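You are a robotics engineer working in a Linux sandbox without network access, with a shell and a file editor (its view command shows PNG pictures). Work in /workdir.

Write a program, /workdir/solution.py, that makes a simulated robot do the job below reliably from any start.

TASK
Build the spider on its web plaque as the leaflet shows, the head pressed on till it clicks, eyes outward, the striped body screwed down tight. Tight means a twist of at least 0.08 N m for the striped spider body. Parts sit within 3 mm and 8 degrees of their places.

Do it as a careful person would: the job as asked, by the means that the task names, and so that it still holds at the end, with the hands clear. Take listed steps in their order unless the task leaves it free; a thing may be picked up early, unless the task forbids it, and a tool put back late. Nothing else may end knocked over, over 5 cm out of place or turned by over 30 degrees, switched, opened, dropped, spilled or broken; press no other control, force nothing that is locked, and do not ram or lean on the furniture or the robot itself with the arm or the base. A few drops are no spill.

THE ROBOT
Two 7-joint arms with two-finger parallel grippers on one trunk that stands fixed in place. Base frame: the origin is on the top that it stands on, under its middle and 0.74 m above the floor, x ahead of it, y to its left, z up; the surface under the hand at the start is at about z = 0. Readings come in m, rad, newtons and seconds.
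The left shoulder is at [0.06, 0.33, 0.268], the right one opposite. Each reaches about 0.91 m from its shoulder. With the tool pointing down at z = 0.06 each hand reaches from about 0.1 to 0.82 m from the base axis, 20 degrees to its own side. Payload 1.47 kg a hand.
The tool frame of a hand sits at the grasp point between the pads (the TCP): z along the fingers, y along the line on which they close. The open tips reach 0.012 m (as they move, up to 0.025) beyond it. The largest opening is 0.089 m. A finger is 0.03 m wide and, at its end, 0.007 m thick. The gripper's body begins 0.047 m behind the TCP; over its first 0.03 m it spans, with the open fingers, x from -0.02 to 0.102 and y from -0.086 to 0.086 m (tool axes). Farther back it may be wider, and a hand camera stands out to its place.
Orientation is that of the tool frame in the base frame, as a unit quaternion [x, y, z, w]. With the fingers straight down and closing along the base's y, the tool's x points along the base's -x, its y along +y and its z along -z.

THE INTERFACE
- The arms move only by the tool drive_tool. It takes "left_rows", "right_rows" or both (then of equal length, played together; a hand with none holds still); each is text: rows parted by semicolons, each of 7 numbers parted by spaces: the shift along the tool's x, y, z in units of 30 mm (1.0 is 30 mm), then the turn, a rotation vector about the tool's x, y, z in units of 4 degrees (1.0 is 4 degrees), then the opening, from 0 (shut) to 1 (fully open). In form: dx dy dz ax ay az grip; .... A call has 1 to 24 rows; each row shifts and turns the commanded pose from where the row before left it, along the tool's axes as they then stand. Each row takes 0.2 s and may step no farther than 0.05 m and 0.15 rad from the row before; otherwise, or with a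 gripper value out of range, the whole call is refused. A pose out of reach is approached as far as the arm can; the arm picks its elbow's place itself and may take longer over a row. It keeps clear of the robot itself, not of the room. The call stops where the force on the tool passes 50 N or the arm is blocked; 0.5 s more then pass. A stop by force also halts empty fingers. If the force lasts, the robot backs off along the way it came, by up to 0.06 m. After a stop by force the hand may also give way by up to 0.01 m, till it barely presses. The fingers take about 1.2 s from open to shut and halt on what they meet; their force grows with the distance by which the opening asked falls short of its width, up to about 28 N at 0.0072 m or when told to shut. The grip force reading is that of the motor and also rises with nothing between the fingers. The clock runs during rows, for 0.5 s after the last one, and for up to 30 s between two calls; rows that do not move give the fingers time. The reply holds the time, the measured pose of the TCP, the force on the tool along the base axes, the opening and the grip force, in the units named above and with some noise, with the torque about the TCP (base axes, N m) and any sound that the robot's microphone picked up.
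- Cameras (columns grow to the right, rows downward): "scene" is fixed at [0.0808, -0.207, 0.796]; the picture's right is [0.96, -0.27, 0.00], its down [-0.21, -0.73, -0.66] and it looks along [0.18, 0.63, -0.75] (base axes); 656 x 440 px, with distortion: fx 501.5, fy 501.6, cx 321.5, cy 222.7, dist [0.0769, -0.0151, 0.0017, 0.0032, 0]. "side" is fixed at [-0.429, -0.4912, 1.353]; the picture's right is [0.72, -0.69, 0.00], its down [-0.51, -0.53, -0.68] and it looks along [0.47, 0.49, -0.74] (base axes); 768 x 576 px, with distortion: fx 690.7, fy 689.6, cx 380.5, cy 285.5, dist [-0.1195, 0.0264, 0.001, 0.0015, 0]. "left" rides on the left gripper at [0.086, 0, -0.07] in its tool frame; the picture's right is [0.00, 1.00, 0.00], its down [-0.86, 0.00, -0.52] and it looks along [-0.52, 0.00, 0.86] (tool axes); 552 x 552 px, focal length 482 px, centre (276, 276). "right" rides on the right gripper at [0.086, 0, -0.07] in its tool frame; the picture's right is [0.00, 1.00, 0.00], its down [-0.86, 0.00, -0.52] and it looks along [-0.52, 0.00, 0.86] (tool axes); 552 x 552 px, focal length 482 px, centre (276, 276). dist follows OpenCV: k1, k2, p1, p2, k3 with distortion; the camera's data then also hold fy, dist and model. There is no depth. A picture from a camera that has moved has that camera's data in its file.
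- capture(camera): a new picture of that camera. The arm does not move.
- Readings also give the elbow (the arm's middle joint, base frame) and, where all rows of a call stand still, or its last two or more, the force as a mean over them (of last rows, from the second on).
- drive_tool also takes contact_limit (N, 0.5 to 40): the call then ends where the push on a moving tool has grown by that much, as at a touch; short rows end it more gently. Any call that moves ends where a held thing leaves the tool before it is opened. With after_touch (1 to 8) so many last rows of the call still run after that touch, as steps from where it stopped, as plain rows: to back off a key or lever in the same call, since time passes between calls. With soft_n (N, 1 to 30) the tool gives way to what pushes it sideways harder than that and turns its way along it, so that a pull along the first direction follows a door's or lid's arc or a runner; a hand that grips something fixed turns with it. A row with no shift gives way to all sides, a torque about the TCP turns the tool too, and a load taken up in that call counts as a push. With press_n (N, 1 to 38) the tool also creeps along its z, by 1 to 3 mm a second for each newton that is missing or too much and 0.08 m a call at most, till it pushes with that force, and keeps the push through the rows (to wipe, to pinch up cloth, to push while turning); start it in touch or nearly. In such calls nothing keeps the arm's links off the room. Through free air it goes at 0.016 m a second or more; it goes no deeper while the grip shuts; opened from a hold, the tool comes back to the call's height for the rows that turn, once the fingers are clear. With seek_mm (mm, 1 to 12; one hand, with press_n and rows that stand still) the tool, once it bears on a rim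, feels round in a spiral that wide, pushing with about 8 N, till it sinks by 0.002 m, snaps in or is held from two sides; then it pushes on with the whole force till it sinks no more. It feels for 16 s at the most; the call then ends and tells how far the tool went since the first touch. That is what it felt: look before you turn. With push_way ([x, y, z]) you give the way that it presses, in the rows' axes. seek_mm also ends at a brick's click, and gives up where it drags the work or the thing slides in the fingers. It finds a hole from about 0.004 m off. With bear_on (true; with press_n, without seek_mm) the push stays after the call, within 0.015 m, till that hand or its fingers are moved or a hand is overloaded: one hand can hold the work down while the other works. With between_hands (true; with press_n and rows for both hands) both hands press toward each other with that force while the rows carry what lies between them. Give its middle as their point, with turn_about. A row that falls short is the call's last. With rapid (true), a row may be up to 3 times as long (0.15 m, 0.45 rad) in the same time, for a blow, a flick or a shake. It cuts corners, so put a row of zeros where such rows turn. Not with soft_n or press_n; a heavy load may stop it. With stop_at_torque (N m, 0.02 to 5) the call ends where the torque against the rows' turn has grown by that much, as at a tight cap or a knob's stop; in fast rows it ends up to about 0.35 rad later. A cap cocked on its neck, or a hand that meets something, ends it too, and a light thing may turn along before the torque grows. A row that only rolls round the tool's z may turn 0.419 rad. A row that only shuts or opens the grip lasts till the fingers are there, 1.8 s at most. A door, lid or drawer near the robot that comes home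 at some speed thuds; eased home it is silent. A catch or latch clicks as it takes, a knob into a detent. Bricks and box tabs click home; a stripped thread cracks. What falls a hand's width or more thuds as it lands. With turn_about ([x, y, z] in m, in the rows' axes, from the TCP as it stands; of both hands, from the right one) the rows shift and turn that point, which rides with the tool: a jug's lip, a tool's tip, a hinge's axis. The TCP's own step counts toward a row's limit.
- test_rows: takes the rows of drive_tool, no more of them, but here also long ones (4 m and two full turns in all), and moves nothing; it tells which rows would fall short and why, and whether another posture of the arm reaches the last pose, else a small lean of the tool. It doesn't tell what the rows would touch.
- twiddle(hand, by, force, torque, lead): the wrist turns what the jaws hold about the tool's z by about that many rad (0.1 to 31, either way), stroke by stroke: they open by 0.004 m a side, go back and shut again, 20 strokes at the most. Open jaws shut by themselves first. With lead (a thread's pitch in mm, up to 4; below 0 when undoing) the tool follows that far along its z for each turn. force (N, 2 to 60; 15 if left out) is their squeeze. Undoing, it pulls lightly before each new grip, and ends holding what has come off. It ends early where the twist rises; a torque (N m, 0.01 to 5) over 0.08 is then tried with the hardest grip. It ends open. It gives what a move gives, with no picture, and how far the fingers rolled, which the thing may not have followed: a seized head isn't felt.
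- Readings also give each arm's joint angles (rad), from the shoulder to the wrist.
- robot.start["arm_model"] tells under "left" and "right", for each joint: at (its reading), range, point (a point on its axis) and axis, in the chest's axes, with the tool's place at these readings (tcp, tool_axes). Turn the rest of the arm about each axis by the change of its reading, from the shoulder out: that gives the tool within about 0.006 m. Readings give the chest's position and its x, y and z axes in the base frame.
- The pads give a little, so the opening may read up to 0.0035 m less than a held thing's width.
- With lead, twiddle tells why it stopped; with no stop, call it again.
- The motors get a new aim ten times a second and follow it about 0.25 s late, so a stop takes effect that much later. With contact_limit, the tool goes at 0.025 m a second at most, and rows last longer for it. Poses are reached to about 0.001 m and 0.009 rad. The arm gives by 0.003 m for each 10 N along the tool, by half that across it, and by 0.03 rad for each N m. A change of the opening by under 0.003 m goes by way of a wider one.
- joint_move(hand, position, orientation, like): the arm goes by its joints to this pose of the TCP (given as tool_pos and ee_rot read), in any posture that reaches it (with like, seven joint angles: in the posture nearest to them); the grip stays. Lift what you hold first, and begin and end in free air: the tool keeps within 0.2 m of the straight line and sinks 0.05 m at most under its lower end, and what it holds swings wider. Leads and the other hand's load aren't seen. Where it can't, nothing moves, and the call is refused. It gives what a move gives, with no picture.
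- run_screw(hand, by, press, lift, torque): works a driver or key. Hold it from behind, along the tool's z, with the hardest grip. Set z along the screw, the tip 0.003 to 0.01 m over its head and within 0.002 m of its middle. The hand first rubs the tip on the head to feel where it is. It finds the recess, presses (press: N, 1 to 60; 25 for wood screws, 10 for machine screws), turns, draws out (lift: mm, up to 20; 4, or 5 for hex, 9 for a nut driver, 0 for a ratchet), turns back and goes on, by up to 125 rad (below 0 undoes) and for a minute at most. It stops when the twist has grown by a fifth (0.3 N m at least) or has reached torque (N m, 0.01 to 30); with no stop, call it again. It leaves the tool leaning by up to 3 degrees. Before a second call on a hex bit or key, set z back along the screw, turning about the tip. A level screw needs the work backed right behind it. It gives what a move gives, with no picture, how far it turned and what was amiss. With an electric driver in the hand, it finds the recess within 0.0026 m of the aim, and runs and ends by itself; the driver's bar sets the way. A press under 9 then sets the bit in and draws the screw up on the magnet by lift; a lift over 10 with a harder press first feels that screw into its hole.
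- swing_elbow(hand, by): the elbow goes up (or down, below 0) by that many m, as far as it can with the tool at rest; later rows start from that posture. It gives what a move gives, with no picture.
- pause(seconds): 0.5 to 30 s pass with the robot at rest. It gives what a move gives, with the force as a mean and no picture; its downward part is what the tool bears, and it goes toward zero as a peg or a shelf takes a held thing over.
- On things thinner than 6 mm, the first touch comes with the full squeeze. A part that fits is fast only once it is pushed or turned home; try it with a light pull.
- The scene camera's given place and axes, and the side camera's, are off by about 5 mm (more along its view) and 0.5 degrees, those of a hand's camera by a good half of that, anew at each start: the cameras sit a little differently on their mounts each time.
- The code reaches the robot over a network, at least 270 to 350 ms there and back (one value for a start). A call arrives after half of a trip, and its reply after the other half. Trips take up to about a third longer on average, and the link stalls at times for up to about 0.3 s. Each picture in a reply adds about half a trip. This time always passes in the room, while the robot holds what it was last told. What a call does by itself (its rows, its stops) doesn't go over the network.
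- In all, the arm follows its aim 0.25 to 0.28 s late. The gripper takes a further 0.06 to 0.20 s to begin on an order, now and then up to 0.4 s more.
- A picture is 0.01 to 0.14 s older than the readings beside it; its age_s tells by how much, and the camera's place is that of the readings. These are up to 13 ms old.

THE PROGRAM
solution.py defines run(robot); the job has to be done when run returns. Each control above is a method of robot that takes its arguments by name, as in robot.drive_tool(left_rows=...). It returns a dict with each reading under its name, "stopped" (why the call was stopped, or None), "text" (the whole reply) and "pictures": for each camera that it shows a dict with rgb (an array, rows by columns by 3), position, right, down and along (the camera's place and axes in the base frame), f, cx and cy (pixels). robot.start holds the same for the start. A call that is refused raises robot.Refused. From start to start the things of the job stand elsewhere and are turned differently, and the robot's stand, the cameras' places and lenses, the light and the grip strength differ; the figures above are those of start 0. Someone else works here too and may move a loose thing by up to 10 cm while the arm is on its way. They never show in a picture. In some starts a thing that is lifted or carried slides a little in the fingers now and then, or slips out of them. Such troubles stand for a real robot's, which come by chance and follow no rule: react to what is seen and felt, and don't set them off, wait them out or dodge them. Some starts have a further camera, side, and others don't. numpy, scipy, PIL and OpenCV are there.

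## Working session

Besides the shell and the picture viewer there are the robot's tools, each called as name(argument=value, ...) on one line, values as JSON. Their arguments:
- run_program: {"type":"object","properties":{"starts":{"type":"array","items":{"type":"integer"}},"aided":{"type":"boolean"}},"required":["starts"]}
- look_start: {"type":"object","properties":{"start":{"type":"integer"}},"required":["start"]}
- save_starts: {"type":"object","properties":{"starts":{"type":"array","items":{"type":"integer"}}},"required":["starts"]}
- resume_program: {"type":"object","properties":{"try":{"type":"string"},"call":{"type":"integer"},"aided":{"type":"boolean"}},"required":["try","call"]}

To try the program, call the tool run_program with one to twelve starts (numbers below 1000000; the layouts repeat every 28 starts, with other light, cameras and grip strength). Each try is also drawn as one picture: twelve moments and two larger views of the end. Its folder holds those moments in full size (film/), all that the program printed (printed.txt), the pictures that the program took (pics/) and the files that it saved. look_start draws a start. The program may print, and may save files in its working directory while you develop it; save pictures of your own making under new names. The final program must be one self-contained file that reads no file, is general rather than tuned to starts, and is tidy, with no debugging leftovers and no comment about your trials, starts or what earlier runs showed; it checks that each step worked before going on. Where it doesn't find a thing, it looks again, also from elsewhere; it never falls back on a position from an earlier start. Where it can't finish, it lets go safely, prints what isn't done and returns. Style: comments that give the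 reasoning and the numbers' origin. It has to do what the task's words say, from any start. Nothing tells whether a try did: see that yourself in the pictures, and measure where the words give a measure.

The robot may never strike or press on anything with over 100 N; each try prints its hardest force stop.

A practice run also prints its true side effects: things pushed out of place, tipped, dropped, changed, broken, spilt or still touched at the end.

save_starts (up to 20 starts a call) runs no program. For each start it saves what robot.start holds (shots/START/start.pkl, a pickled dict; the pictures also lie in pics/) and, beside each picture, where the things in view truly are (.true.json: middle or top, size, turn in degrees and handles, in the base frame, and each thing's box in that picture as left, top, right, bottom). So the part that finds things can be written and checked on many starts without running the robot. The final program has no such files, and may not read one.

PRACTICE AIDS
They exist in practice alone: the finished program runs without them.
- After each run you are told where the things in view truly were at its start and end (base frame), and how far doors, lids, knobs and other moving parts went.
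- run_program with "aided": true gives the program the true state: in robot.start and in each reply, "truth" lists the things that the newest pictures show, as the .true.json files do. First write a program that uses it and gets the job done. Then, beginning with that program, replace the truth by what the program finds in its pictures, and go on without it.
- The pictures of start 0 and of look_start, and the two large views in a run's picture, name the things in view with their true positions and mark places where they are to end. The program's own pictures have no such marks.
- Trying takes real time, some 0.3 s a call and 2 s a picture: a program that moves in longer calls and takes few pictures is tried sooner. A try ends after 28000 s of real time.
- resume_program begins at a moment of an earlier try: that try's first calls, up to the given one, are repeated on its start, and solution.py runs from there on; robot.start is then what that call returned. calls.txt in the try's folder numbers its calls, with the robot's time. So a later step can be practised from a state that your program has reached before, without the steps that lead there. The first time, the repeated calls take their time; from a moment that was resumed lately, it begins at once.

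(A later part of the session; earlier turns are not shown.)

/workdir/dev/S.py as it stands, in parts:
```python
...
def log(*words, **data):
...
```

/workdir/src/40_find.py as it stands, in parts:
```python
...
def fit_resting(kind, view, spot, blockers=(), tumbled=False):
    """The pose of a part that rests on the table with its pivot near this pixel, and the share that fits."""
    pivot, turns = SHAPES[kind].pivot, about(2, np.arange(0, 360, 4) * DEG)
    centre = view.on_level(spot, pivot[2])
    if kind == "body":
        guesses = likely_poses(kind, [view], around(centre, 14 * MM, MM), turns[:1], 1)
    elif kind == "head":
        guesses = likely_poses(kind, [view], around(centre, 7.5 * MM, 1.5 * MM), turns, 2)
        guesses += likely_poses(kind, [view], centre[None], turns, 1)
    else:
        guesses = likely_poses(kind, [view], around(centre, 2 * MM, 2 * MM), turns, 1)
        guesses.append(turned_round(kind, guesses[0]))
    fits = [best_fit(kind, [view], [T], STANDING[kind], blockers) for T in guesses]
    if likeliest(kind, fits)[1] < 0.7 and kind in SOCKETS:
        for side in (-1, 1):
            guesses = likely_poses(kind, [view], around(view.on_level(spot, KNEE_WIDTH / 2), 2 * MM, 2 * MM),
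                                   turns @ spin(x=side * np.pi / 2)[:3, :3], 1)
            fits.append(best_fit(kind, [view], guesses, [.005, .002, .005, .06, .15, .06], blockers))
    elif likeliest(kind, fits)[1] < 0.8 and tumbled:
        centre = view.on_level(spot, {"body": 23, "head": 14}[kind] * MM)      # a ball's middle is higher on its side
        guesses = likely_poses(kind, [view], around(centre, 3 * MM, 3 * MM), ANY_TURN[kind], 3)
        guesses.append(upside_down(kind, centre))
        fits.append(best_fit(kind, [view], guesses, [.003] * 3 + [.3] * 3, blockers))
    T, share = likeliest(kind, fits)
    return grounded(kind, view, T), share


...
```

run_program(starts=[0,2,4,7,9,13])

```text
start 0: the program crashed; ended at 451 s after 188 calls; force stops 0; side effects: none; picture: runs/025_start0/film.png
truly, at the start (base frame, m): web plaque middle [0.353, 0.33, 0.02], turned -86.0 degrees; long spider leg middle [0.482, 0.324, 0.021], turned -105.0 degrees; long spider leg middle [0.386, 0.577, 0.021], turned 167.0 degrees; long spider leg middle [0.295, 0.582, 0.021], turned -111.0 degrees; short spider leg middle [0.356, 0.052, 0.019], turned 77.0 degrees; short spider leg middle [0.216, 0.235, 0.019], turned 92.0 degrees; short spider leg middle [0.174, 0.352, 0.019], turned -37.0 degrees; short spider leg middle [0.363, 0.158, 0.023], turned 113.0 degrees; spider head middle [0.458, 0.562, 0.014], turned -79.0 degrees; striped spider body middle [0.459, 0.098, 0.021], turned 93.0 degrees; long leg holder middle [0.29, 0.484, 0.007], turned 90.0 degrees; spider leaflet middle [0.621, 0.343, 0.133], turned -90.0 degrees; flat skeleton foot middle [0.41, -0.07, 0.006], turned -93.0 degrees; shin bone middle [0.33, -0.07, 0.006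], turned -76.0 degrees; short leg holder middle [0.32, 0.165, 0.007], turned -90.0 degrees; upper arm bone middle [0.41, -0.125, 0.006], turned -97.0 degrees
truly, at the end (base frame, m): web plaque middle [0.353, 0.33, 0.02], turned -86.0 degrees; long spider leg middle [0.317, 0.292, 0.029], turned -135.0 degrees; long spider leg middle [0.386, 0.577, 0.021], turned 167.0 degrees; long spider leg middle [0.131, 0.432, 0.021], turned 14.0 degrees; long spider leg middle [0.295, 0.582, 0.021], turned -111.0 degrees; short spider leg middle [0.356, 0.052, 0.019], turned 77.0 degrees; short spider leg middle [0.347, 0.284, 0.027], turned -99.0 degrees; short spider leg middle [0.174, 0.352, 0.019], turned -37.0 degrees; short spider leg middle [0.363, 0.158, 0.023], turned 113.0 degrees; spider head middle [0.306, 0.327, 0.022], turned -87.0 degrees; striped spider body middle [0.459, 0.098, 0.021], turned 93.0 degrees; short leg holder middle [0.32, 0.165, 0.007], turned -90.0 degrees; flat skeleton foot middle [0.41, -0.07, 0.006], turned -93.0 degrees; shin bone middle [0.33, -0.07, 0.006], turned -76.0 degrees; upper arm bone middle [0.41, -0.125, 0.006], turned -97.0 degrees; spider leaflet middle [0.621, 0.343, 0.133], turned -90.0 degrees
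Traceback (most recent call last):
  File "solution.py", line 2190, in run
    builder.build()
    ~~~~~~~~~~~~~^^
  File "solution.py", line 2160, in build
    self.step()
    ~~~~~~~~~^^
  File "solution.py", line 2147, in step
    self.fetch(self.choose(SEATS[number][0]), number)
               ~~~~~~~~~~~^^^^^^^^^^^^^^^^^^
  File "solution.py", line 1757, in choose
    if sight.examine(part):
       ~~~~~~~~~~~~~^^^^^^
  File "solution.py", line 1539, in examine
    self.notice(view)
    ~~~~~~~~~~~^^^^^^
  File "solution.py", line 1438, in notice
    part = Part(kind, *fit_resting(kind, view, spot, self.mounted(), kind in self.tumbled))
                       ~~~~~~~~~~~^^^^^^^^^^^^^^^^^^^^^^^^^^^^^^^^^^^^^^^^^^^^^^^^^^^^^^^^
  File "solution.py", line 1256, in fit_resting
    centre = view.on_level(spot, {"body": 23, "head": 14}[kind] * MM)      # a ball's middle is higher on its side
                                 ~~~~~~~~~~~~~~~~~~~~~~~~^^^^^^
KeyError: 'short'

start 2: the program ran to its end; ended at 496 s after 180 calls; force stops 0; side effects: none; picture: runs/025_start2/film.png
truly, at the start (base frame, m): web plaque middle [0.323, 0.295, 0.02], turned -87.0 degrees; long spider leg middle [0.324, 0.504, 0.023], turned 99.0 degrees; long spider leg middle [0.283, 0.59, 0.021], turned -9.0 degrees; long spider leg middle [0.123, 0.512, 0.021], turned -92.0 degrees; long spider leg middle [0.435, 0.542, 0.021], turned 132.0 degrees; short spider leg middle [0.254, 0.007, 0.019], turned -15.0 degrees; short spider leg middle [0.177, 0.263, 0.019], turned 153.0 degrees; short spider leg middle [0.433, 0.14, 0.019], turned -159.0 degrees; short spider leg middle [0.457, 0.388, 0.019], turned 60.0 degrees; spider head middle [0.157, 0.422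, 0.014], turned -51.0 degrees; striped spider body middle [0.443, 0.032, 0.021], turned -83.0 degrees; long leg holder middle [0.312, 0.459, 0.007], turned 90.0 degrees; short leg holder middle [0.29, 0.136, 0.007], turned -90.0 degrees; spider leaflet middle [0.604, 0.376, 0.133], turned -94.0 degrees; flat skeleton foot middle [0.41, -0.07, 0.006], turned -93.0 degrees; shin bone middle [0.33, -0.07, 0.006], turned -76.0 degrees
truly, at the end (base frame, m): web plaque middle [0.323, 0.295, 0.02], turned -87.0 degrees; long spider leg middle [0.324, 0.504, 0.023], turned 99.0 degrees; long spider leg middle [0.283, 0.59, 0.021], turned -9.0 degrees; long spider leg middle [0.123, 0.512, 0.021], turned -92.0 degrees; long spider leg middle [0.435, 0.542, 0.021], turned 132.0 degrees; short spider leg middle [0.254, 0.007, 0.019], turned -15.0 degrees; short spider leg middle [0.177, 0.263, 0.019], turned 153.0 degrees; short spider leg middle [0.433, 0.14, 0.019], turned -159.0 degrees; short spider leg middle [0.457, 0.388, 0.019], turned 60.0 degrees; spider head middle [0.51, 0.082, 0.014], turned -31.0 degrees; striped spider body middle [0.443, 0.032, 0.021], turned -83.0 degrees; flat skeleton foot middle [0.415, -0.069, 0.006], turned -71.0 degrees; upper arm bone middle [0.41, -0.125, 0.006], turned -97.0 degrees; shin bone middle [0.33, -0.07, 0.006], turned -76.0 degrees; short leg holder middle [0.29, 0.136, 0.007], turned -90.0 degrees; flat skeleton hand middle [0.33, -0.125, 0.006], turned -96.0 degrees
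Not done: too much went wrong.  Not in place: head, short leg, long leg, body.  The body is not tight.

start 4: the program crashed; ended at 985 s after 365 calls; force stops 0; side effects: none; picture: runs/025_start4/film.png
truly, at the start (base frame, m): web plaque middle [0.332, 0.215, 0.02], turned -91.0 degrees; long spider leg middle [0.183, 0.367, 0.021], turned -94.0 degrees; long spider leg middle [0.147, 0.205, 0.021], turned 146.0 degrees; long spider leg middle [0.462, 0.432, 0.021], turned 31.0 degrees; long spider leg middle [0.288, 0.419, 0.023], turned 159.0 degrees; short spider leg middle [0.184, -0.006, 0.021], turned -73.0 degrees; short spider leg middle [0.421, -0.053, 0.019], turned 105.0 degrees; short spider leg middle [0.163, 0.129, 0.019], turned -102.0 degrees; short spider leg middle [0.475, 0.223, 0.019], turned 0.0 degrees; spider head middle [0.272, 0.487, 0.014], turned 151.0 degrees; striped spider body middle [0.461, 0.023, 0.021], turned 166.0 degrees; long leg holder middle [0.307, 0.378, 0.007], turned 90.0 degrees; spider leaflet middle [0.62, 0.292, 0.133], turned -88.0 degrees; flat skeleton foot middle [0.41, -0.17, 0.006], turned -93.0 degrees; shin bone middle [0.33, -0.17, 0.006], turned -76.0 degrees; short leg holder middle [0.259, -0.001, 0.007], turned -92.0 degrees
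truly, at the end (base frame, m): web plaque middle [0.332, 0.215, 0.02], turned -91.0 degrees; long spider leg middle [0.183, 0.367, 0.021], turned -94.0 degrees; long spider leg middle [0.147, 0.205, 0.021], turned 146.0 degrees; long spider leg middle [0.462, 0.432, 0.021], turned 31.0 degrees; long spider leg middle [0.288, 0.419, 0.023], turned 159.0 degrees; short spider leg middle [0.184, -0.006, 0.021], turned -73.0 degrees; short spider leg middle [0.421, -0.053, 0.019], turned 105.0 degrees; short spider leg middle [0.27, 0.22, 0.014], turned -113.0 degrees; short spider leg middle [0.216, 0.092, 0.019], turned 100.0 degrees; spider head middle [0.284, 0.215, 0.021], turned -91.0 degrees; striped spider body middle [0.461, 0.023, 0.021], turned 166.0 degrees; short leg holder middle [0.259, -0.001, 0.007], turned -92.0 degrees; forearm bone middle [0.245, -0.17, 0.006], turned -77.0 degrees; shin bone middle [0.33, -0.17, 0.006], turned -76.0 degrees; long leg holder middle [0.307, 0.378, 0.007], turned 90.0 degrees; thigh bone middle [0.245, -0.225, 0.006], turned -103.0 degrees
Traceback (most recent call last):
  File "solution.py", line 2190, in run
    builder.build()
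    ~~~~~~~~~~~~~^^
  File "solution.py", line 2160, in build
    self.step()
    ~~~~~~~~~^^
  File "solution.py", line 2147, in step
    self.fetch(self.choose(SEATS[number][0]), number)
               ~~~~~~~~~~~^^^^^^^^^^^^^^^^^^
  File "solution.py", line 1757, in choose
    if sight.examine(part):
       ~~~~~~~~~~~~~^^^^^^
  File "solution.py", line 1539, in examine
    self.notice(view)
    ~~~~~~~~~~~^^^^^^
  File "solution.py", line 1438, in notice
    part = Part(kind, *fit_resting(kind, view, spot, self.mounted(), kind in self.tumbled))
                       ~~~~~~~~~~~^^^^^^^^^^^^^^^^^^^^^^^^^^^^^^^^^^^^^^^^^^^^^^^^^^^^^^^^
  File "solution.py", line 1256, in fit_resting
    centre = view.on_level(spot, {"body": 23, "head": 14}[kind] * MM)      # a ball's middle is higher on its side
                                 ~~~~~~~~~~~~~~~~~~~~~~~~^^^^^^
KeyError: 'short'

start 7: the program ran to its end; ended at 1130 s after 261 calls; force stops 0; side effects: none; picture: runs/025_start7/film.png
truly, at the start (base frame, m): web plaque middle [0.323, 0.299, 0.02], turned -77.0 degrees; long spider leg middle [0.528, 0.562, 0.021], turned 85.0 degrees; long spider leg middle [0.313, 0.502, 0.023], turned 71.0 degrees; long spider leg middle [0.456, 0.306, 0.021], turned 91.0 degrees; short spider leg middle [0.139, 0.224, 0.019], turned 160.0 degrees; short spider leg middle [0.463, 0.453, 0.019], turned 136.0 degrees; short spider leg middle [0.12, 0.052, 0.019], turned 124.0 degrees; short spider leg middle [0.384, 0.024, 0.019], turned 81.0 degrees; spider head middle [0.407, 0.507, 0.014], turned 172.0 degrees; striped spider body middle [0.433, 0.125, 0.021], turned 81.0 degrees; flat skeleton foot middle [0.41, -0.07, 0.006], turned -93.0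 degrees; short leg holder middle [0.29, 0.136, 0.007], turned -90.0 degrees; shin bone middle [0.33, -0.07, 0.006], turned -76.0 degrees; long leg holder middle [0.294, 0.476, 0.007], turned 90.0 degrees; upper arm bone middle [0.41, -0.125, 0.006], turned -97.0 degrees; flat skeleton hand middle [0.33, -0.125, 0.006], turned -96.0 degrees
truly, at the end (base frame, m): web plaque middle [0.323, 0.299, 0.02], turned -77.0 degrees; long spider leg middle [0.528, 0.562, 0.021], turned 85.0 degrees; long spider leg middle [0.313, 0.502, 0.023], turned 71.0 degrees; long spider leg middle [0.456, 0.306, 0.021], turned 91.0 degrees; short spider leg middle [0.139, 0.224, 0.019], turned 160.0 degrees; short spider leg middle [0.463, 0.453, 0.019], turned 136.0 degrees; short spider leg middle [0.12, 0.052, 0.019], turned 124.0 degrees; short spider leg middle [0.384, 0.024, 0.019], turned 81.0 degrees; spider head middle [0.168, 0.292, 0.014], turned -35.0 degrees; striped spider body middle [0.433, 0.125, 0.021], turned 81.0 degrees; long leg holder middle [0.294, 0.476, 0.007], turned 90.0 degrees; spider leaflet middle [0.622, 0.288, 0.133], turned -90.0 degrees; coffin plaque middle [0.34, -0.26, 0.01], turned -90.0 degrees; short leg holder middle [0.29, 0.136, 0.007], turned -90.0 degrees; skeleton leaflet middle [0.609, -0.31, 0.133], turned -90.0 degrees; flat skeleton hand middle [0.33, -0.125, 0.006], turned -96.0 degrees
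Not done: no head is to be found.  Not in place: head, short leg, long leg, body.  The body is not tight.

start 9: the program crashed; ended at 534 s after 211 calls; force stops 0; side effects: none; picture: runs/025_start9/film.png
truly, at the start (base frame, m): web plaque middle [0.326, 0.288, 0.02], turned -89.0 degrees; long spider leg middle [0.47, 0.5, 0.021], turned -71.0 degrees; long spider leg middle [0.317, 0.473, 0.025], turned 65.0 degrees; long spider leg middle [0.159, 0.478, 0.021], turned 156.0 degrees; long spider leg middle [0.151, 0.246, 0.021], turned 48.0 degrees; short spider leg middle [0.318, 0.13, 0.023], turned 90.0 degrees; short spider leg middle [0.156, 0.175, 0.019], turned -132.0 degrees; short spider leg middle [0.476, 0.381, 0.019], turned 73.0 degrees; short spider leg middle [0.181, 0.357, 0.019], turned 60.0 degrees; spider head middle [0.23, 0.576, 0.014], turned -80.0 degrees; striped spider body middle [0.491, 0.028, 0.021], turned 0.0 degrees; flat skeleton foot middle [0.41, -0.07, 0.006], turned -93.0 degrees; upper arm bone middle [0.41, -0.125, 0.006], turned -97.0 degrees; shin bone middle [0.33, -0.07, 0.006], turned -76.0 degrees; long leg holder middle [0.334, 0.465, 0.007], turned 65.0 degrees; flat skeleton hand middle [0.33, -0.125, 0.006], turned -96.0 degrees
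truly, at the end (base frame, m): web plaque middle [0.327, 0.288, 0.02], turned -89.0 degrees; long spider leg middle [0.47, 0.5, 0.021], turned -71.0 degrees; long spider leg middle [0.317, 0.473, 0.025], turned 65.0 degrees; long spider leg middle [0.159, 0.478, 0.021], turned 156.0 degrees; long spider leg middle [0.151, 0.246, 0.021], turned 48.0 degrees; short spider leg middle [0.318, 0.13, 0.023], turned 90.0 degrees; short spider leg middle [0.156, 0.175, 0.019], turned -132.0 degrees; short spider leg middle [0.476, 0.381, 0.019], turned 73.0 degrees; short spider leg middle [0.423, 0.154, 0.019], turned 28.0 degrees; spider head middle [0.279, 0.287, 0.022], turned -89.0 degrees; striped spider body middle [0.491, 0.028, 0.021], turned 0.0 degrees; short leg holder middle [0.29, 0.136, 0.007], turned -90.0 degrees; spider leaflet middle [0.62, 0.302, 0.133], turned -89.0 degrees; flat skeleton foot middle [0.41, -0.07, 0.006], turned -93.0 degrees; shin bone middle [0.33, -0.07, 0.006], turned -76.0 degrees; upper arm bone middle [0.41, -0.125, 0.006], turned -97.0 degrees
Traceback (most recent call last):
  File "solution.py", line 2190, in run
    builder.build()
    ~~~~~~~~~~~~~^^
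  File "solution.py", line 2160, in build
    self.step()
    ~~~~~~~~~^^
  File "solution.py", line 2147, in step
    self.fetch(self.choose(SEATS[number][0]), number)
               ~~~~~~~~~~~^^^^^^^^^^^^^^^^^^
  File "solution.py", line 1757, in choose
    if sight.examine(part):
       ~~~~~~~~~~~~~^^^^^^
  File "solution.py", line 1539, in examine
    self.notice(view)
    ~~~~~~~~~~~^^^^^^
  File "solution.py", line 1438, in notice
    part = Part(kind, *fit_resting(kind, view, spot, self.mounted(), kind in self.tumbled))
                       ~~~~~~~~~~~^^^^^^^^^^^^^^^^^^^^^^^^^^^^^^^^^^^^^^^^^^^^^^^^^^^^^^^^
  File "solution.py", line 1256, in fit_resting
    centre = view.on_level(spot, {"body": 23, "head": 14}[kind] * MM)      # a ball's middle is higher on its side
                                 ~~~~~~~~~~~~~~~~~~~~~~~~^^^^^^
KeyError: 'short'

start 13: the program crashed; ended at 446 s after 161 calls; force stops 0; side effects: none; picture: runs/025_start13/film.png
truly, at the start (base frame, m): web plaque middle [0.327, 0.397, 0.02], turned -96.0 degrees; long spider leg middle [0.292, 0.697, 0.021], turned 11.0 degrees; long spider leg middle [0.221, 0.56, 0.023], turned -115.0 degrees; long spider leg middle [0.463, 0.56, 0.021], turned -22.0 degrees; long spider leg middle [0.131, 0.525, 0.021], turned -42.0 degrees; short spider leg middle [0.185, 0.462, 0.019], turned -17.0 degrees; short spider leg middle [0.237, 0.187, 0.023], turned 151.0 degrees; short spider leg middle [0.172, 0.35, 0.019], turned -96.0 degrees; short spider leg middle [0.416, 0.177, 0.019], turned -98.0 degrees; spider head middle [0.471, 0.639, 0.014], turned 93.0 degrees; striped spider body middle [0.452, 0.25, 0.021], turned 175.0 degrees; flat skeleton foot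 middle [0.41, 0.03, 0.006], turned -93.0 degrees; upper arm bone middle [0.41, -0.025, 0.006], turned -97.0 degrees; shin bone middle [0.33, 0.03, 0.006], turned -76.0 degrees; flat skeleton hand middle [0.33, -0.025, 0.006], turned -96.0 degrees; skeleton leaflet middle [0.609, -0.21, 0.133], turned -90.0 degrees
truly, at the end (base frame, m): web plaque middle [0.327, 0.397, 0.02], turned -96.0 degrees; long spider leg middle [0.292, 0.697, 0.021], turned 11.0 degrees; long spider leg middle [0.221, 0.56, 0.023], turned -115.0 degrees; long spider leg middle [0.463, 0.56, 0.021], turned -22.0 degrees; long spider leg middle [0.131, 0.525, 0.021], turned -42.0 degrees; short spider leg middle [0.131, 0.408, 0.006], turned 51.0 degrees; short spider leg middle [0.237, 0.187, 0.023], turned 151.0 degrees; short spider leg middle [0.172, 0.35, 0.019], turned -96.0 degrees; short spider leg middle [0.416, 0.177, 0.019], turned -98.0 degrees; spider head middle [0.28, 0.402, 0.022], turned -97.0 degrees; striped spider body middle [0.452, 0.25, 0.021], turned 175.0 degrees; short leg holder middle [0.231, 0.225, 0.007], turned -99.0 degrees; long leg holder middle [0.29, 0.584, 0.007], turned 90.0 degrees; forearm bone middle [0.245, 0.03, 0.006], turned -77.0 degrees; coffin plaque middle [0.34, -0.16, 0.01], turned -90.0 degrees; shin bone middle [0.33, 0.03, 0.006], turned -76.0 degrees
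Traceback (most recent call last):
  File "solution.py", line 2190, in run
    builder.build()
    ~~~~~~~~~~~~~^^
  File "solution.py", line 2160, in build
    self.step()
    ~~~~~~~~~^^
  File "solution.py", line 2147, in step
    self.fetch(self.choose(SEATS[number][0]), number)
               ~~~~~~~~~~~^^^^^^^^^^^^^^^^^^
  File "solution.py", line 1757, in choose
    if sight.examine(part):
       ~~~~~~~~~~~~~^^^^^^
  File "solution.py", line 1539, in examine
    self.notice(view)
    ~~~~~~~~~~~^^^^^^
  File "solution.py", line 1438, in notice
    part = Part(kind, *fit_resting(kind, view, spot, self.mounted(), kind in self.tumbled))
                       ~~~~~~~~~~~^^^^^^^^^^^^^^^^^^^^^^^^^^^^^^^^^^^^^^^^^^^^^^^^^^^^^^^^
  File "solution.py", line 1256, in fit_resting
    centre = view.on_level(spot, {"body": 23, "head": 14}[kind] * MM)      # a ball's middle is higher on its side
                                 ~~~~~~~~~~~~~~~~~~~~~~~~^^^^^^
KeyError: 'short'
```

```bash
cd /workdir; sed -i 's/    elif likeliest(kind, fits)\[1\] < 0.8 and tumbled:/    if likeliest(kind, fits)[1] < 0.8 and kind not in SOCKETS and tumbled:/' src/40_find.py; cat > dev/ev.sh <<'E'
#!/bin/bash
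# events only
grep -E "DROP|SETBACK|SLIPPED|refused|no route|other posture|set down| short \[|fetch|anyhow|reply|stroke|hold |check |pushed" $1/log.txt | grep -v "changed by as much" | sed 's/  */ /g; s/ q \[.*change/ chg/; s/cost \[/c[/' | cut -c1-${2:-170}
E
for s in 0 9 13; do echo == $s; dev/ev.sh runs/025_start$s | head -32; done
```

```text
== 0
 117 [7] fetch head [ 458.6 562.4 0. -0.2 -0.1 -169.4] c[8.01 8.01] slant 0.137 grasp [ 2. 0. 30. -173.9 46.6 0. ] chg [ 0.2 0.1 0. 0.2 -0.2 0.2] 0.786
 127 [8] hold head [ 1.714 0.147 1.209 -0.057 0.718 0.969] 0.901 0.028
 132 set down head [425. 485. 0. 0. 0. 161.6] [ 0.3 0.2 -0.8 -0. -0. -0.4] [ 0.2 -0.3 0.5]
 168 [10] fetch head [425.7 484.4 0. -0. 0.2 160.6] c[1.045 6.301] slant 0.145 grasp [ 2. 0. 30. -180. 0. 0.] chg [-0. -0. 0. 0.2 -0.2 0.4] 0.824
 175 DROP head [0.36 0.346 0.103]
 177 SLIPPED head [0.352 0.327 0.102]
 244 anyhow [418.8 505.5 -0. 0.7 1.2 177.2] 0.906 0.864
 273 [15] fetch head [418.8 505.5 -0. 0.7 1.2 177.2] c[1.099 6.364] slant 0.906 grasp [ 2. 0. 30. -180. 0. 0.] chg [ 0. 0.1 0.2 0. 0. -0.2] 0.831
 282 [16] hold head [ 0.117 -0.07 0.418 -1.026 1.121 0.726] 0.851 0.028
 292 reply 179.0 None heard: snap [0.305 0.328 0.038] [-9. -0.7 19.7] 0.028 [-0.5 -0.37 0.64 3. 0.5 0.52 2.84]
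 292 pushed -0.229 [-9. -0.7 19.7] True
 292 pushed -0.229 [-9. -0.7 19.7] True
 296 check 0 [-0.688 0.049 -1.914 0.22 -1.301 -0.491] 0.806
 322 [21] fetch short [216.4 212.8 0.7 -0.5 0.8 92.3] c[2.316 7.113] slant 14.263 grasp [ 31.1 0. 48.4 0. 180. 0. ] chg [ 0.4 -0.4 -0.6 -0. -0.7 -0.6] 0.673
 330 DROP short [0.333 0.317 0.137]
 331 reply 213.1 None heard: thud [0.32 0.3 0.144] [-0.1 -0.2 -0.9] 0.025 [ 0.1 -0.88 -0.57 3.08 0.36 0.77 -2.11]
 331 SLIPPED short [0.32 0.3 0.144]
 355 [24] fetch short [ 460.1 233. 4. 40.7 -92.1 -102.6] c[15.732 15.732] slant 38.399 grasp [ 25.3 23.9 40.8 100.2 105.1 -48.3] chg [ 0. -0. 0.2 -0.2 -0.2 0.2] 0.797
 372 [25] hold short [-0.082 0.48 -0.182 -0.187 0.273 -0.367] 0.855 0.015
 376 set down short [181.7 110.7 0. 0. -0. -40.5] [-0.7 -0.3 -0.1 0. -0.1 -0. ] [-0.3 -0.2 0.3]
 409 [27] fetch short [180.9 110.8 0.7 0. 0.9 -40.8] c[0.192 4.986] slant 0.848 grasp [ 31.1 0. 48.4 0. 180. 0. ] chg [ 1.1 -0.1 -0.7 0. -0.8 -0.1] 0.653
 427 [28] hold short [-0.754 0.082 -1.423 -0.648 -1.593 0.297] 0.952 0.013
 431 lined up short [ 0.1 0.4 -15.8 -0. -0.1 -0.3]
 438 pushed 0.323 [-1.8 0.9 4.8] False
 443 check 1 [ 0.394 0.175 -0.179 0.031 5.003 -0.261] 0.867
 463 [33] fetch long [ 491. 353.2 0.2 0.3 -0.1 -105.9] c[0.537 7.018] slant 0.26 grasp [ 37.1 0. 53.3 0. 180. 0. ] chg [ 0.4 -0.5 -0.2 -0.2 -0.3 0.2] 0.926
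 472 DROP long [0.412 0.324 0.143]
 474 SLIPPED long [0.429 0.34 0.156]
 509 other posture [-0.248 -0.07 -0.22 2.939 0.108 -0.452 -0.054] [-0.45 -0.07 -0.04 2.94 0.06 -0.45 -0.01]
 512 [37] fetch long [508.4 552.9 4.7 -45.8 -91.8 98.4] c[15.926 15.926] slant 41.181 grasp [ 31.3 -23.9 45.7 -100.2 105.1 48.3] chg [ 0. 0.7 0.6 2.4 -0.2 -1.3] 0.725
 537 [38] hold long [-0.019 -0.774 -0.489 -1.612 2.182 -0.521] 0.863 0.015
 541 set down long [422.1 515. 0. 0. -0. -84.4] [-1.9 0.2 0.9 -0. -0.3 -0.1] [-0.1 0.4 0.3]
== 9
 113 [7] fetch head [ 230.4 575.4 0. -0.1 0.1 -169.7] c[9.005 9.005] slant 0.073 grasp [ 8.1 3.5 30. 173.9 46.6 -0. ] chg [-0.1 -0.1 0. -0. -0.1 -0.7] 0.818
 131 [8] hold head [ 1.118 -0.521 2.499 0.403 0.413 -1.075] 0.948 0.027
 136 set down head [425. 155. 0. -0. 0. 8.3] [ 0. 0.1 -0.9 0.2 0.2 0.1] [0.1 0.4 1.1]
 163 [10] fetch head [424.6 154.9 0.1 0.2 0.7 8.4] c[1.434 6.53 ] slant 0.738 grasp [ 2. 0. 30. -180. 0. 0.] chg [ 0.1 -0.1 -0. 0.1 -0.1 -0.1] 0.915
 171 DROP head [0.416 0.169 0.152]
 173 reply 112.6 None heard: thud [0.418 0.168 0.152] [ 0.2 -0.3 0.2] 0.039 [-0.2 -0.07 0.56 2.31 0.18 1.03 0.39]
 173 SLIPPED head [0.418 0.168 0.152]
 243 anyhow [ 485.6 168.6 25.8 -15.3 -152.8 3.8] 153.477 0.792
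 260 [14] fetch head [ 485.6 168.6 25.8 -15.3 -152.8 3.8] c[27.877 27.877] slant 50.123 grasp [ 15.1 -7.5 1.2 -93.9 25.2 122.4] chg [0. 0.4 0.2 1.8 0.7 0.8] 0.802
 277 [15] hold head [ 0.326 0.686 -0.493 1.867 -6.753 2.089] 0.7 0.028
 283 set down head [436.2 150.5 17.5 -36.9 -98.3 -2.1] [ 0.2 -0.5 -0.8 0.2 -0. -0.1] [ 0. -0.3 0.7]
 325 anyhow [441.1 155. 14.5 -50.5 -79.5 14. ] 93.854 0.847
 333 [18] fetch head [441.1 155. 14.5 -50.5 -79.5 14. ] c[29.136 29.136] slant 12.217 grasp [ 17.2 -8.7 12.5 -110.4 29.6 110.4] chg [-0. -0.2 0.2 -0.4 1.1 -0.5] 0.85
 346 [19] hold head [ 2.144 -0.115 -1.091 0.199 -6.222 -2.826] 0.792 0.028
 350 set down head [433.6 102.3 9.8 2.6 -69.2 67.2] [-0.5 -0.2 -1.2 0. 0.1 0.2] [0.1 0.8 1.2]
 413 anyhow [ 407.6 79.3 26.3 -178.4 -0.4 13.4] 171.357 0.518
 428 [23] fetch head [ 407.6 79.3 26.3 -178.4 -0.4 13.4] c[44.194 44.194] slant 53.314 grasp [ -8.1 5.8 -2.3 15.7 58.6 -27.2] chg [-0.3 -0.1 -0.5 -1.5 0.9 -0.5] 0.632
 439 [24] hold head [ -0.077 1.595 -1.227 -11.584 4.54 0.646] 0.642 0.028
 446 set down head [427.2 165.6 23.1 118.5 33.2 -32.8] [-0. 0.3 2.1 -0. 0.1 -0.1] [ 1.5 -0.2 1.3]
 488 anyhow [431.1 169.1 14.2 30. -99.1 74.1] 93.559 0.742
 499 [27] fetch head [431.1 169.1 14.2 30. -99.1 74.1] c[40.394 40.394] slant 48.619 grasp [ 17. -8.7 19.9 -151.2 40.5 62.6] chg [ 0.2 -0.5 0.5 -0.8 -0. 0.6] 0.938
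 517 [28] hold head [ 0.283 0.817 -0.109 0.335 0.532 -0.081] 0.866 0.027
 522 set down head [428.6 150.1 4.7 -20.2 -21.6 -20.5] [-0.5 0.2 -0.8 -0. -0. -0. ] [0.5 0.2 0.2]
 566 anyhow [432.7 144. -0.6 0.1 1.6 -21.1] 1.623 0.899
 586 [31] fetch head [432.7 144. -0.6 0.1 1.6 -21.1] c[1.489 7.815] slant 1.623 grasp [ 2. 0. 30. -180. 0. 0.] chg [ 0.4 0.1 0.8 -0. -0.3 0. ] 0.908
 598 [32] hold head [-1.082 -0.049 -0.348 -0.159 0.2 0.249] 0.829 0.028
 612 reply 396.6 None heard: snap [0.277 0.287 0.037] [-6.1 -0.4 18. ] 0.028 [ 0.61 -0.49 -0.63 3.09 -0.56 0.53 -2.57]
 612 pushed -1.769 [-6.1 -0.4 18. ] True
 612 pushed -1.769 [-6.1 -0.4 18. ] True
 616 check 0 [ 1.365 -0.262 -0.168 -1.022 -4.768 0.859] 0.656
 645 [37] fetch short [171. 336.8 0.8 -0.2 0.9 60.8] c[4.193 7.569] slant 21.238 grasp [ 35.6 0. 46. -0. -165. -0. ] chg [-0.1 0.1 -0.3 0.2 -0.4 -0.5] 0.798
 664 DROP short [0.274 0.32 0.135]
== 13
 99 [5] fetch head [471.9 638.6 0. 0.1 -0.1 3.2] c[2.685 8.183] slant 0.139 grasp [ 2. 0. 30. 0. 180. 0.] chg [-0.2 -0.1 0. -0. -0.1 -0.6] 0.644
 103 SETBACK the fingers missed it
 168 [10] fetch head [419. 691.8 0. 0. -0.1 -7. ] c[11.089 11.089] slant 29.928 grasp [ 4.3 -1.3 31.2 -161.1 43.2 43.2] chg [-0.4 -0.2 0. -0. -0.1 -0.2] 0.97
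 183 [11] hold head [ 1.02 0.423 -0.238 0.125 0.574 0.208] 0.954 0.028
 188 set down head [365. 245. 0. -0. 0. 23.3] [-0.1 -0.4 -0.8 -0.2 0.1 0.1] [-0.9 -1.1 0.6]
 223 [13] fetch head [364.9 245.7 0. 0. 0. 23.2] c[0.963 7.373] slant 0.051 grasp [ 2. 0. 30. -180. 0. 0.] chg [-0.1 0.1 -0. -0.1 0. 0.4] 0.846
 231 DROP head [0.332 0.379 0.116]
 232 SLIPPED head [0.35 0.381 0.113]
 352 anyhow [ 333. 266. 21.6 27.3 -125.2 38.1] 123.602 0.51
 385 anyhow [ 326.8 258.8 2.9 3.1 -1.8 -166.1] 2.456 0.44
 417 anyhow [ 333. 265.7 21.9 7.7 -132. 44.8] 125.448 0.514
 432 [24] fetch head [ 333. 265.7 21.9 7.7 -132. 44.8] c[25.213 25.213] slant 51.014 grasp [ 14.3 -14. 10. -111.3 46.6 83.1] chg [ 0.1 -0.2 0.3 -0.8 -0.8 0.1] 0.447
 450 [25] hold head [ 0.438 1.177 0.837 0.321 3.845 -3.561] 0.543 0.027
 456 set down head [492. 147.3 8.4 -37.6 -42.4 -11.8] [-0.5 -0.1 -0.4 -0.1 0.1 -0. ] [ 0.1 0.1 -0.1]
 492 anyhow [489.8 145.2 20.9 -79.1 -95.4 -28.7] 121.566 0.405
 514 anyhow [492.9 147.2 7.8 -63.6 30.4 133.7] 53.722 0.876
 526 [29] fetch head [492.9 147.2 7.8 -63.6 30.4 133.7] c[22.783 22.783] slant 11.219 grasp [-15.3 0. 19.9 166.3 -0. 68.9] chg [ 0.2 -0.3 0.4 -0.5 0.3 1.1] 0.855
 536 [30] hold head [-0.979 -0.198 -1.352 0.051 2.011 0.694] 0.807 0.028
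 541 set down head [337.1 134.1 4.8 -27.6 23.2 116.4] [-0.2 0.5 0.9 0.2 -0.3 0. ] [-0.4 -0.3 1.6]
 582 anyhow [337.2 136.5 -0.3 0.5 -0.2 118.1] 0.468 0.767
 605 [33] fetch head [337.2 136.5 -0.3 0.5 -0.2 118.1] c[0.983 4.501] slant 0.468 grasp [ 2. 0. 30. -180. 0. 0.] chg [ 0.2 -0.3 0.4 -0. -0.1 0.9] 0.82
 615 [34] hold head [ -0.076 -0.195 1.512 -0.653 1.246 -11.616] 0.863 0.028
 629 reply 386.8 None heard: snap [0.28 0.402 0.035] [-4.7 -0.2 15.1] 0.028 [-0.35 -0.36 0.04 3.07 0.04 0.45 2.88]
 629 pushed -2.055 [-4.7 -0.2 15.1] True
 629 pushed -2.055 [-4.7 -0.2 15.1] True
 634 check 0 [-0.321 -0.258 -1.844 -0.477 -1.636 -0.432] 0.691
 663 [39] fetch short [164. 468.9 0.7 -0. 0.8 -17.2] c[2.774 9.19 ] slant 14.186 grasp [ 31.1 0. 48.4 0. 180. 0. ] chg [ 0.2 0.1 -0.6 -0. -0.7 -0.2] 0.753
 670 DROP short [0.228 0.445 0.155]
 672 reply 422.2 None heard: thud [0.228 0.446 0.156] [0. 0.3 0.1] 0.025 [-0.83 -0.82 -0.16 2.92 0.27 1.21 1.8 ]
 672 SLIPPED short [0.228 0.446 0.156]
```

```bash
cd /workdir; for s in 2 7; do echo == $s; dev/ev.sh runs/025_start$s | head -24; done; echo == 4;  dev/ev.sh runs/025_start4 | head -60
```

```text
== 2
 109 [6] fetch head [ 157.8 422.4 0. -0.1 0. -140.6] c[8.005 8.005] slant 0.065 grasp [ 2. 0. 30. 46.6 173.9 -0. ] chg [ 0.2 0.4 0. 0. -0.1 -0. ] 0.779
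 123 [7] hold head [ 0.429 0.984 0.966 0.218 1.714 -0.636] 0.75 0.028
 128 set down head [170. 80. 0. -0. -0. 158.8] [-0.7 -0. -0.6 0.1 0.2 0. ] [0.1 0.3 0.4]
 164 [9] fetch head [167.9 80.6 0. 0.1 0. 159.8] c[2.858 6.628] slant 15.101 grasp [ -2.5 0. 29.4 178.5 -0. 23.5] chg [ 0. 0. -0. 0. 0. 0.] 0.0
 164 SETBACK it is not where it was
 219 [14] fetch head [244.8 51.2 0. 0.1 0. 160.8] c[15.007 15.007] slant 0.094 grasp [ 2. 0. 30. 46.6 173.9 -0. ] chg [-0.8 0.2 0. -0.1 0.1 -1. ] 0.701
 229 [15] hold head [-0.264 1.396 0.174 0.066 -1.163 -1.149] 0.784 0.028
 234 set down head [350. 35. 0. -0. 0. 158.4] [ 0.1 -0.2 -0.7 -0. -0.2 0.2] [0.1 0.2 0.6]
 268 [17] fetch head [349.7 36.2 0. 0.4 0.1 161.1] c[2.38 8.747] slant 0.266 grasp [ -5. 0. 30. -180. 0. 0.] chg [ 0.6 -0. 0.1 0. -0.5 -0.4] 0.843
 275 DROP head [0.338 0.174 0.154]
 276 reply 181.5 None heard: thud [0.343 0.176 0.157] [0.5 0.2 0.4] 0.039 [ 0.5 -0.67 0.04 2.96 -0.14 0.51 -2.84]
 276 SLIPPED head [0.343 0.176 0.157]
 327 anyhow [464. 261.7 20.9 122.4 -2.4 3.8] 122.403 0.697
 336 [21] fetch head [464. 261.7 20.9 122.4 -2.4 3.8] c[34.624 34.624] slant 17.852 grasp [ 2. 15.1 1.2 58.1 -58.1 75.7] chg [ 0.1 -0. 0.6 -1.8 -0.4 -1.2] 0.87
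 351 [22] hold head [ 1.795 -0.056 -0.427 0.335 -1.642 1.078] 0.598 0.027
 355 set down head [405.8 -18.8 13.9 79. -49.2 -44. ] [-0.3 0.6 0. -0. -0.1 0.1] [-0.5 -0.3 -0.6]
 396 anyhow [406. -22. 14.3 86.3 -45.5 -46.2] 93.922 0.805
 406 [25] fetch head [406. -22. 14.3 86.3 -45.5 -46.2] c[35.42 35.42] slant 48.983 grasp [ 2. 17.3 19.9 100.8 100.8 -41.8] chg [ 0. 0.3 -0. 0. -0.3 -0.6] 0.884
 408 short [ 0.3 -0.5 -13.2 -0.5 -0. -0.2]
 409 SETBACK the fingers do not get to it
 442 anyhow [406.1 -22.1 14.7 87.1 -44.5 -47.8] 93.962 0.713
 450 [28] fetch head [406.1 -22.1 14.7 87.1 -44.5 -47.8] c[36.484 36.484] slant 34.231 grasp [ 2. 18.7 15.2 90.7 -90.7 52.4] chg [ 0.1 -0.6 -0.4 -2.2 -0.7 0.1] 0.785
 452 short [ 0.6 0.5 -8.7 0.1 -0.6 -0.1]
 453 SETBACK the fingers do not get to it
== 7
 100 [5] fetch head [406.8 506.7 0. -0. 0.2 81.2] c[2.353 8.016] slant 0.226 grasp [ -5. 0. 30. -180. 0. 0.] chg [0.3 0.1 0. 0. 0.3 0.4] 0.808
 108 DROP head [0.366 0.401 0.15 ]
 109 reply 61.0 None heard: thud [0.342 0.388 0.146] [-0.3 -0.9 0. ] 0.04 [-0.22 -0.69 0.01 2.93 0.04 0.73 1.19]
 109 SLIPPED head [0.342 0.388 0.146]
 245 anyhow [168.7 293.1 0.6 -1. 1.6 145.8] 1.426 0.313
 278 anyhow [176.7 303. 12.5 24.3 -81.7 55.3] 81.067 0.488
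 284 SETBACK there is no way to it
 330 anyhow [176.4 302.2 10.3 7.5 -71.1 74.7] 65.758 0.51
 365 anyhow [176. 302.7 9.7 21.5 -67.7 59.2] 67.394 0.549
 371 SETBACK there is no way to it
 409 anyhow [177. 301.7 9.7 16.1 -64.8 55.5] 63.828 0.524
 431 anyhow [176.2 302.7 9.6 21.1 -67.9 60. ] 67.365 0.559
 439 SETBACK there is no way to it
 506 anyhow [168.2 292.8 0.1 -1.8 0.3 160.3] 1.308 0.362
 538 anyhow [176.3 302.8 9.8 20.9 -69.6 58.8] 68.959 0.552
 547 SETBACK there is no way to it
 604 anyhow [168.2 292.6 0.1 -2.2 0.4 169.4] 1.525 0.36
 631 anyhow [176.4 302.4 10.1 19.7 -66.1 58.4] 65.547 0.523
 643 SETBACK there is no way to it
 694 anyhow [ 469.4 436.9 17.6 -78.4 -109.7 -98.2] 106.834 0.225
 773 anyhow [523.1 542.2 -3.6 -0.1 -1.2 93.9] 1.113 0.156
 794 anyhow [524.6 542. -2.4 -0.2 1.8 83.5] 1.645 0.253
 819 anyhow [523.2 541.9 -4.7 -0.7 1.2 82.4] 1.283 0.225
 865 anyhow [167.9 292.3 0.2 -1.4 1.8 138.9] 1.779 0.393
== 4
 122 [7] fetch head [271.7 488.3 0. 0.1 -0.1 60.4] c[9.059 9.059] slant 15.176 grasp [ -1.9 -2.3 29.4 -42.8 159.8 5.6] chg [-0.8 -0.1 0. 0. -0.1 1.4] 0.864
 140 [8] hold head [-0.438 -1.003 0.376 0.123 -0.445 -1.553] 0.918 0.028
 145 set down head [ 335. -100. 0. 0. -0. -179.8] [ 0.1 -0.5 -0.6 -0. -0.1 -0. ] [ 0. -0.1 0.2]
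 175 [10] fetch head [ 333.5 -99.4 0. -0.4 -0. -179.7] c[0.709 6.324] slant 0.266 grasp [ 2. 0. 30. -180. 0. 0.] chg [ 0.2 0.1 0.1 -0.1 -0.4 -0.1] 0.903
 183 DROP head [0.332 0.152 0.15 ]
 184 reply 121.1 None heard: thud [0.327 0.17 0.148] [ 0.4 -0.1 -0.4] 0.041 [ 0.61 -0.51 -0.09 2.78 -0.03 0.78 -2.58]
 184 SLIPPED head [0.327 0.17 0.148]
 253 anyhow [518.2 198.2 3.7 -25.4 -28.7 -5.8] 38.272 0.505
 289 anyhow [500.9 207.1 14.1 115.8 6.7 104.6] 93.206 0.84
 302 [15] fetch head [500.9 207.1 14.1 115.8 6.7 104.6] c[22.847 22.847] slant 3.307 grasp [ 18.4 6. 5.5 116.4 20.5 -116.4] chg [ 0.6 -0. -0.3 0.9 -0.5 0.9] 0.764
 320 [16] hold head [ 2.641 -0.072 -1.198 0.057 -5.437 3.229] 0.69 0.027
 326 set down head [271. -97.2 9.9 16.9 -62.9 -1.1] [-0.5 0.5 -2.3 0. -0. 0. ] [-0.2 0.9 -0.5]
 424 anyhow [ 242. -115.8 26.4 53.6 -149.7 -23.6] 154.462 0.823
 439 [22] fetch head [ 242. -115.8 26.4 53.6 -149.7 -23.6] c[37.326 37.326] slant 15.812 grasp [ 10.2 6. -1.7 44.6 29.4 -166.5] chg [-0.9 0.2 0.5 2.6 3.6 1.9] 0.798
 451 [23] hold head [ 0.567 0.014 -1.124 0.046 -3.899 1.281] 0.908 0.029
 456 set down head [ 337.3 -108.5 23.6 -30.5 -147.1 -55.6] [ 0.3 -0.6 -1.2 -0.1 -0.1 0. ] [0.5 0.6 0.4]
 497 anyhow [ 338.5 -111.9 19.4 -24.2 -135. -70.5] 120.198 0.714
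 505 [26] fetch head [ 338.5 -111.9 19.4 -24.2 -135. -70.5] c[40.684 40.684] slant 2.209 grasp [ 11.3 12.3 4.3 66.3 41.4 -121.6] chg [ 0.8 0.6 -0.7 1. -0.6 -1. ] 0.682
 516 [27] hold head [ 0.973 -1.136 -0.583 -0.053 -1.032 10.75 ] 0.701 0.029
 521 set down head [ 326.3 -109. 13.9 -89.8 -88.5 -126.1] [-0.5 -0.2 -0.8 0.1 0.1 -0.2] [-0.2 -0.2 0.9]
 560 anyhow [ 328. -106.9 13.4 81.9 98.5 120. ] 93.675 0.805
 570 [30] fetch head [ 328. -106.9 13.4 81.9 98.5 120. ] c[42.917 42.917] slant 31.706 grasp [ 14.4 14.1 14.7 123.6 47. -67.3] chg [ 0.9 0.8 -0.3 -0.5 -0. -2.3] 0.892
 586 [31] hold head [ 1.858 -0.657 -0.007 -0.566 -2.172 -1.043] 0.732 0.027
 591 set down head [ 341.1 -106.4 6.8 3.6 -51. -95.2] [-0.2 -0.3 -1. 0.2 0.1 -0.2] [-0.3 -0.1 0.1]
 670 anyhow [ 320.4 -81.8 26.7 6.3 -163.1 -31.5] 154.185 0.773
 684 [37] fetch head [ 320.4 -81.8 26.7 6.3 -163.1 -31.5] c[58.291 58.291] slant 15.317 grasp [ 10.2 6. -1.7 44.6 29.4 -166.5] chg [-0.4 0.6 0.9 3.8 2.4 1.6] 0.882
 696 [38] hold head [ 0.356 -0.517 0.403 0.166 -2.159 -0.613] 0.73 0.029
 700 set down head [ 242.4 -108.4 23.6 -74.7 -140.6 -64.9] [-0.1 0.5 0.3 -0.1 0.2 0.1] [-0.7 -0.3 -0.1]
 731 anyhow [ 241.4 -112. 19.4 -70.8 -128.9 -79.3] 122.009 0.637
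 739 [41] fetch head [ 241.4 -112. 19.4 -70.8 -128.9 -79.3] c[59.874 59.874] slant 46.167 grasp [ 14.3 14. 10. 111.3 46.6 -83.1] chg [ 1.9 -0. -1.4 -1. -3.4 -1.9] 0.821
 748 refused [ 1.066 0.091 -0.087 2.508 1.649 0.625 -2.48 ] [ 0.87 0.15 -0.03 2.26 0.86 0.66 1.3 ] [0.026] rows: [ 1.101 0.153 -0.273 2.256 0.898 0.688 1.27 ]
 763 other posture [ 1.037 0.152 -0.206 2.258 0.894 0.679 1.269] [ 0.87 0.15 -0.03 2.26 0.86 0.66 1.3 ]
 768 [42] hold head [ 2.321 -0.341 -0.467 -0.175 -2.027 -4.604] 0.713 0.027
 773 set down head [338.3 -91.7 6.9 40.5 -22. 12.9] [-1.3 0.1 -2. 0. -0. -0. ] [-0.4 0.7 1.4]
 835 anyhow [ 305. -127.8 25.3 -123.4 109.3 -39.3] 151.21 0.714
 847 [48] fetch head [ 305. -127.8 25.3 -123.4 109.3 -39.3] c[71.82 71.82] slant 19.894 grasp [ 9.1 -11. 0.9 -30.3 -38.8 -36. ] chg [ 0.3 -0.3 -0.2 -2.2 -0.6 -0.4] 0.78
 861 [49] hold head [ 0.957 0.574 -0.805 -0.709 -0.904 1.49 ] 0.831 0.029
 865 set down head [ 246.8 -110.7 20.4 -114.4 -37. -10.2] [-0.6 1. -0.4 0.3 -0.1 -0. ] [0.3 0.8 0.5]
 895 anyhow [ 257.3 -106.2 20.7 -123. -21.3 20.5] 123.59 0.79
 900 [52] fetch head [ 257.3 -106.2 20.7 -123. -21.3 20.5] c[77.006 77.006] slant 7.644 grasp [ 2. -15.2 3.8 -46.7 46.7 80.9] chg [ 0.6 -0.3 -0.2 0.6 -1.7 0.3] 0.583
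 911 [53] hold head [ 1.499 -1.199 -1.571 0.056 -3.73 4.871] 0.988 0.027
 915 set down head [347.1 -99.4 17.2 -90.2 -73.1 73.3] [-0.6 -0.2 -1.3 -0. -0.1 -0.1] [ 0.1 -0.1 0. ]
 945 anyhow [ 349.6 -105.9 14.2 -60.7 -78.7 58.3] 93.53 0.869
 954 [56] fetch head [ 349.6 -105.9 14.2 -60.7 -78.7 58.3] c[79.032 79.032] slant 46.263 grasp [ 5.1 -17.3 19.2 -113.2 76.9 36.9] chg [ 0.2 -0.2 -0.1 0.3 -0.5 -1.1] 0.91
 966 [57] hold head [ 2.133 -0.248 -0.646 -0.667 -1.175 1.458] 0.811 0.029
 970 set down head [253.8 -99.5 6.8 -28.7 -39.2 74.6] [-0. -0.5 -1.1 0.1 -0.1 0. ] [-0.4 -0.6 0.2]
 1023 anyhow [ 210.5 -102.3 26.9 -110.1 -137.7 -1.4] 176.196 0.733
 1031 [63] fetch head [ 210.5 -102.3 26.9 -110.1 -137.7 -1.4] c[94.568 94.568] slant 11.648 grasp [ 6.5 -0. -4.4 -23.5 0. 178.5] chg [-0.5 -0.2 0. -0.1 3.1 0.2] 0.885
 1043 [64] hold head [-0.825 -0.3 -1.551 -0.118 -4.528 -0.69 ] 0.603 0.027
 1048 set down head [ 357.2 -51.2 24.3 16.8 -140. 19. ] [-0.5 0.7 -0.9 -0. 0.1 0. ] [ 0. 0.6 -0.2]
 1083 anyhow [371.1 -44.5 13.9 12.2 -92.1 27.1] 91.731 0.766
 1093 [67] fetch head [371.1 -44.5 13.9 12.2 -92.1 27.1] c[88.32 88.32] slant 47.562 grasp [ 19.3 -0. 19.9 -166.3 0. 68.9] chg [ 0.5 -0.7 0.1 0.4 -1.7 1.7] 0.972
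 1108 [68] hold head [-0.93 -0.567 0.947 -0.122 -0.457 -0.414] 0.718 0.028
 1113 set down head [ 319.5 -106.2 4.8 -26.1 -19.8 -81. ] [ 0.3 -0.2 0.3 -0.3 -0.1 -0. ] [-1.1 -0.1 0.8]
 1139 anyhow [ 320.2 -113.8 -0.1 -0.6 -0.5 -86.1] 0.698 0.82
 1154 [71] fetch head [ 320.2 -113.8 -0.1 -0.6 -0.5 -86.1] c[0.745 6.376] slant 0.698 grasp [ 2. 0. 30. -180. 0. 0.] chg [ 0.2 -0.3 0.2 0.1 0.3 0.3] 0.881
 1164 [72] hold head [-0.36 -0.422 -0.165 0.143 1.615 -0.477] 0.838 0.028
 1176 reply 865.9 None heard: snap [0.282 0.216 0.038] [-5.4 2.3 20.1] 0.028 [ 0.52 -0.29 -0.06 3. -0.01 0.46 -2.67]
 1176 pushed -1.055 [-5.4 2.3 20.1] True
 1176 pushed -1.055 [-5.4 2.3 20.1] True
```

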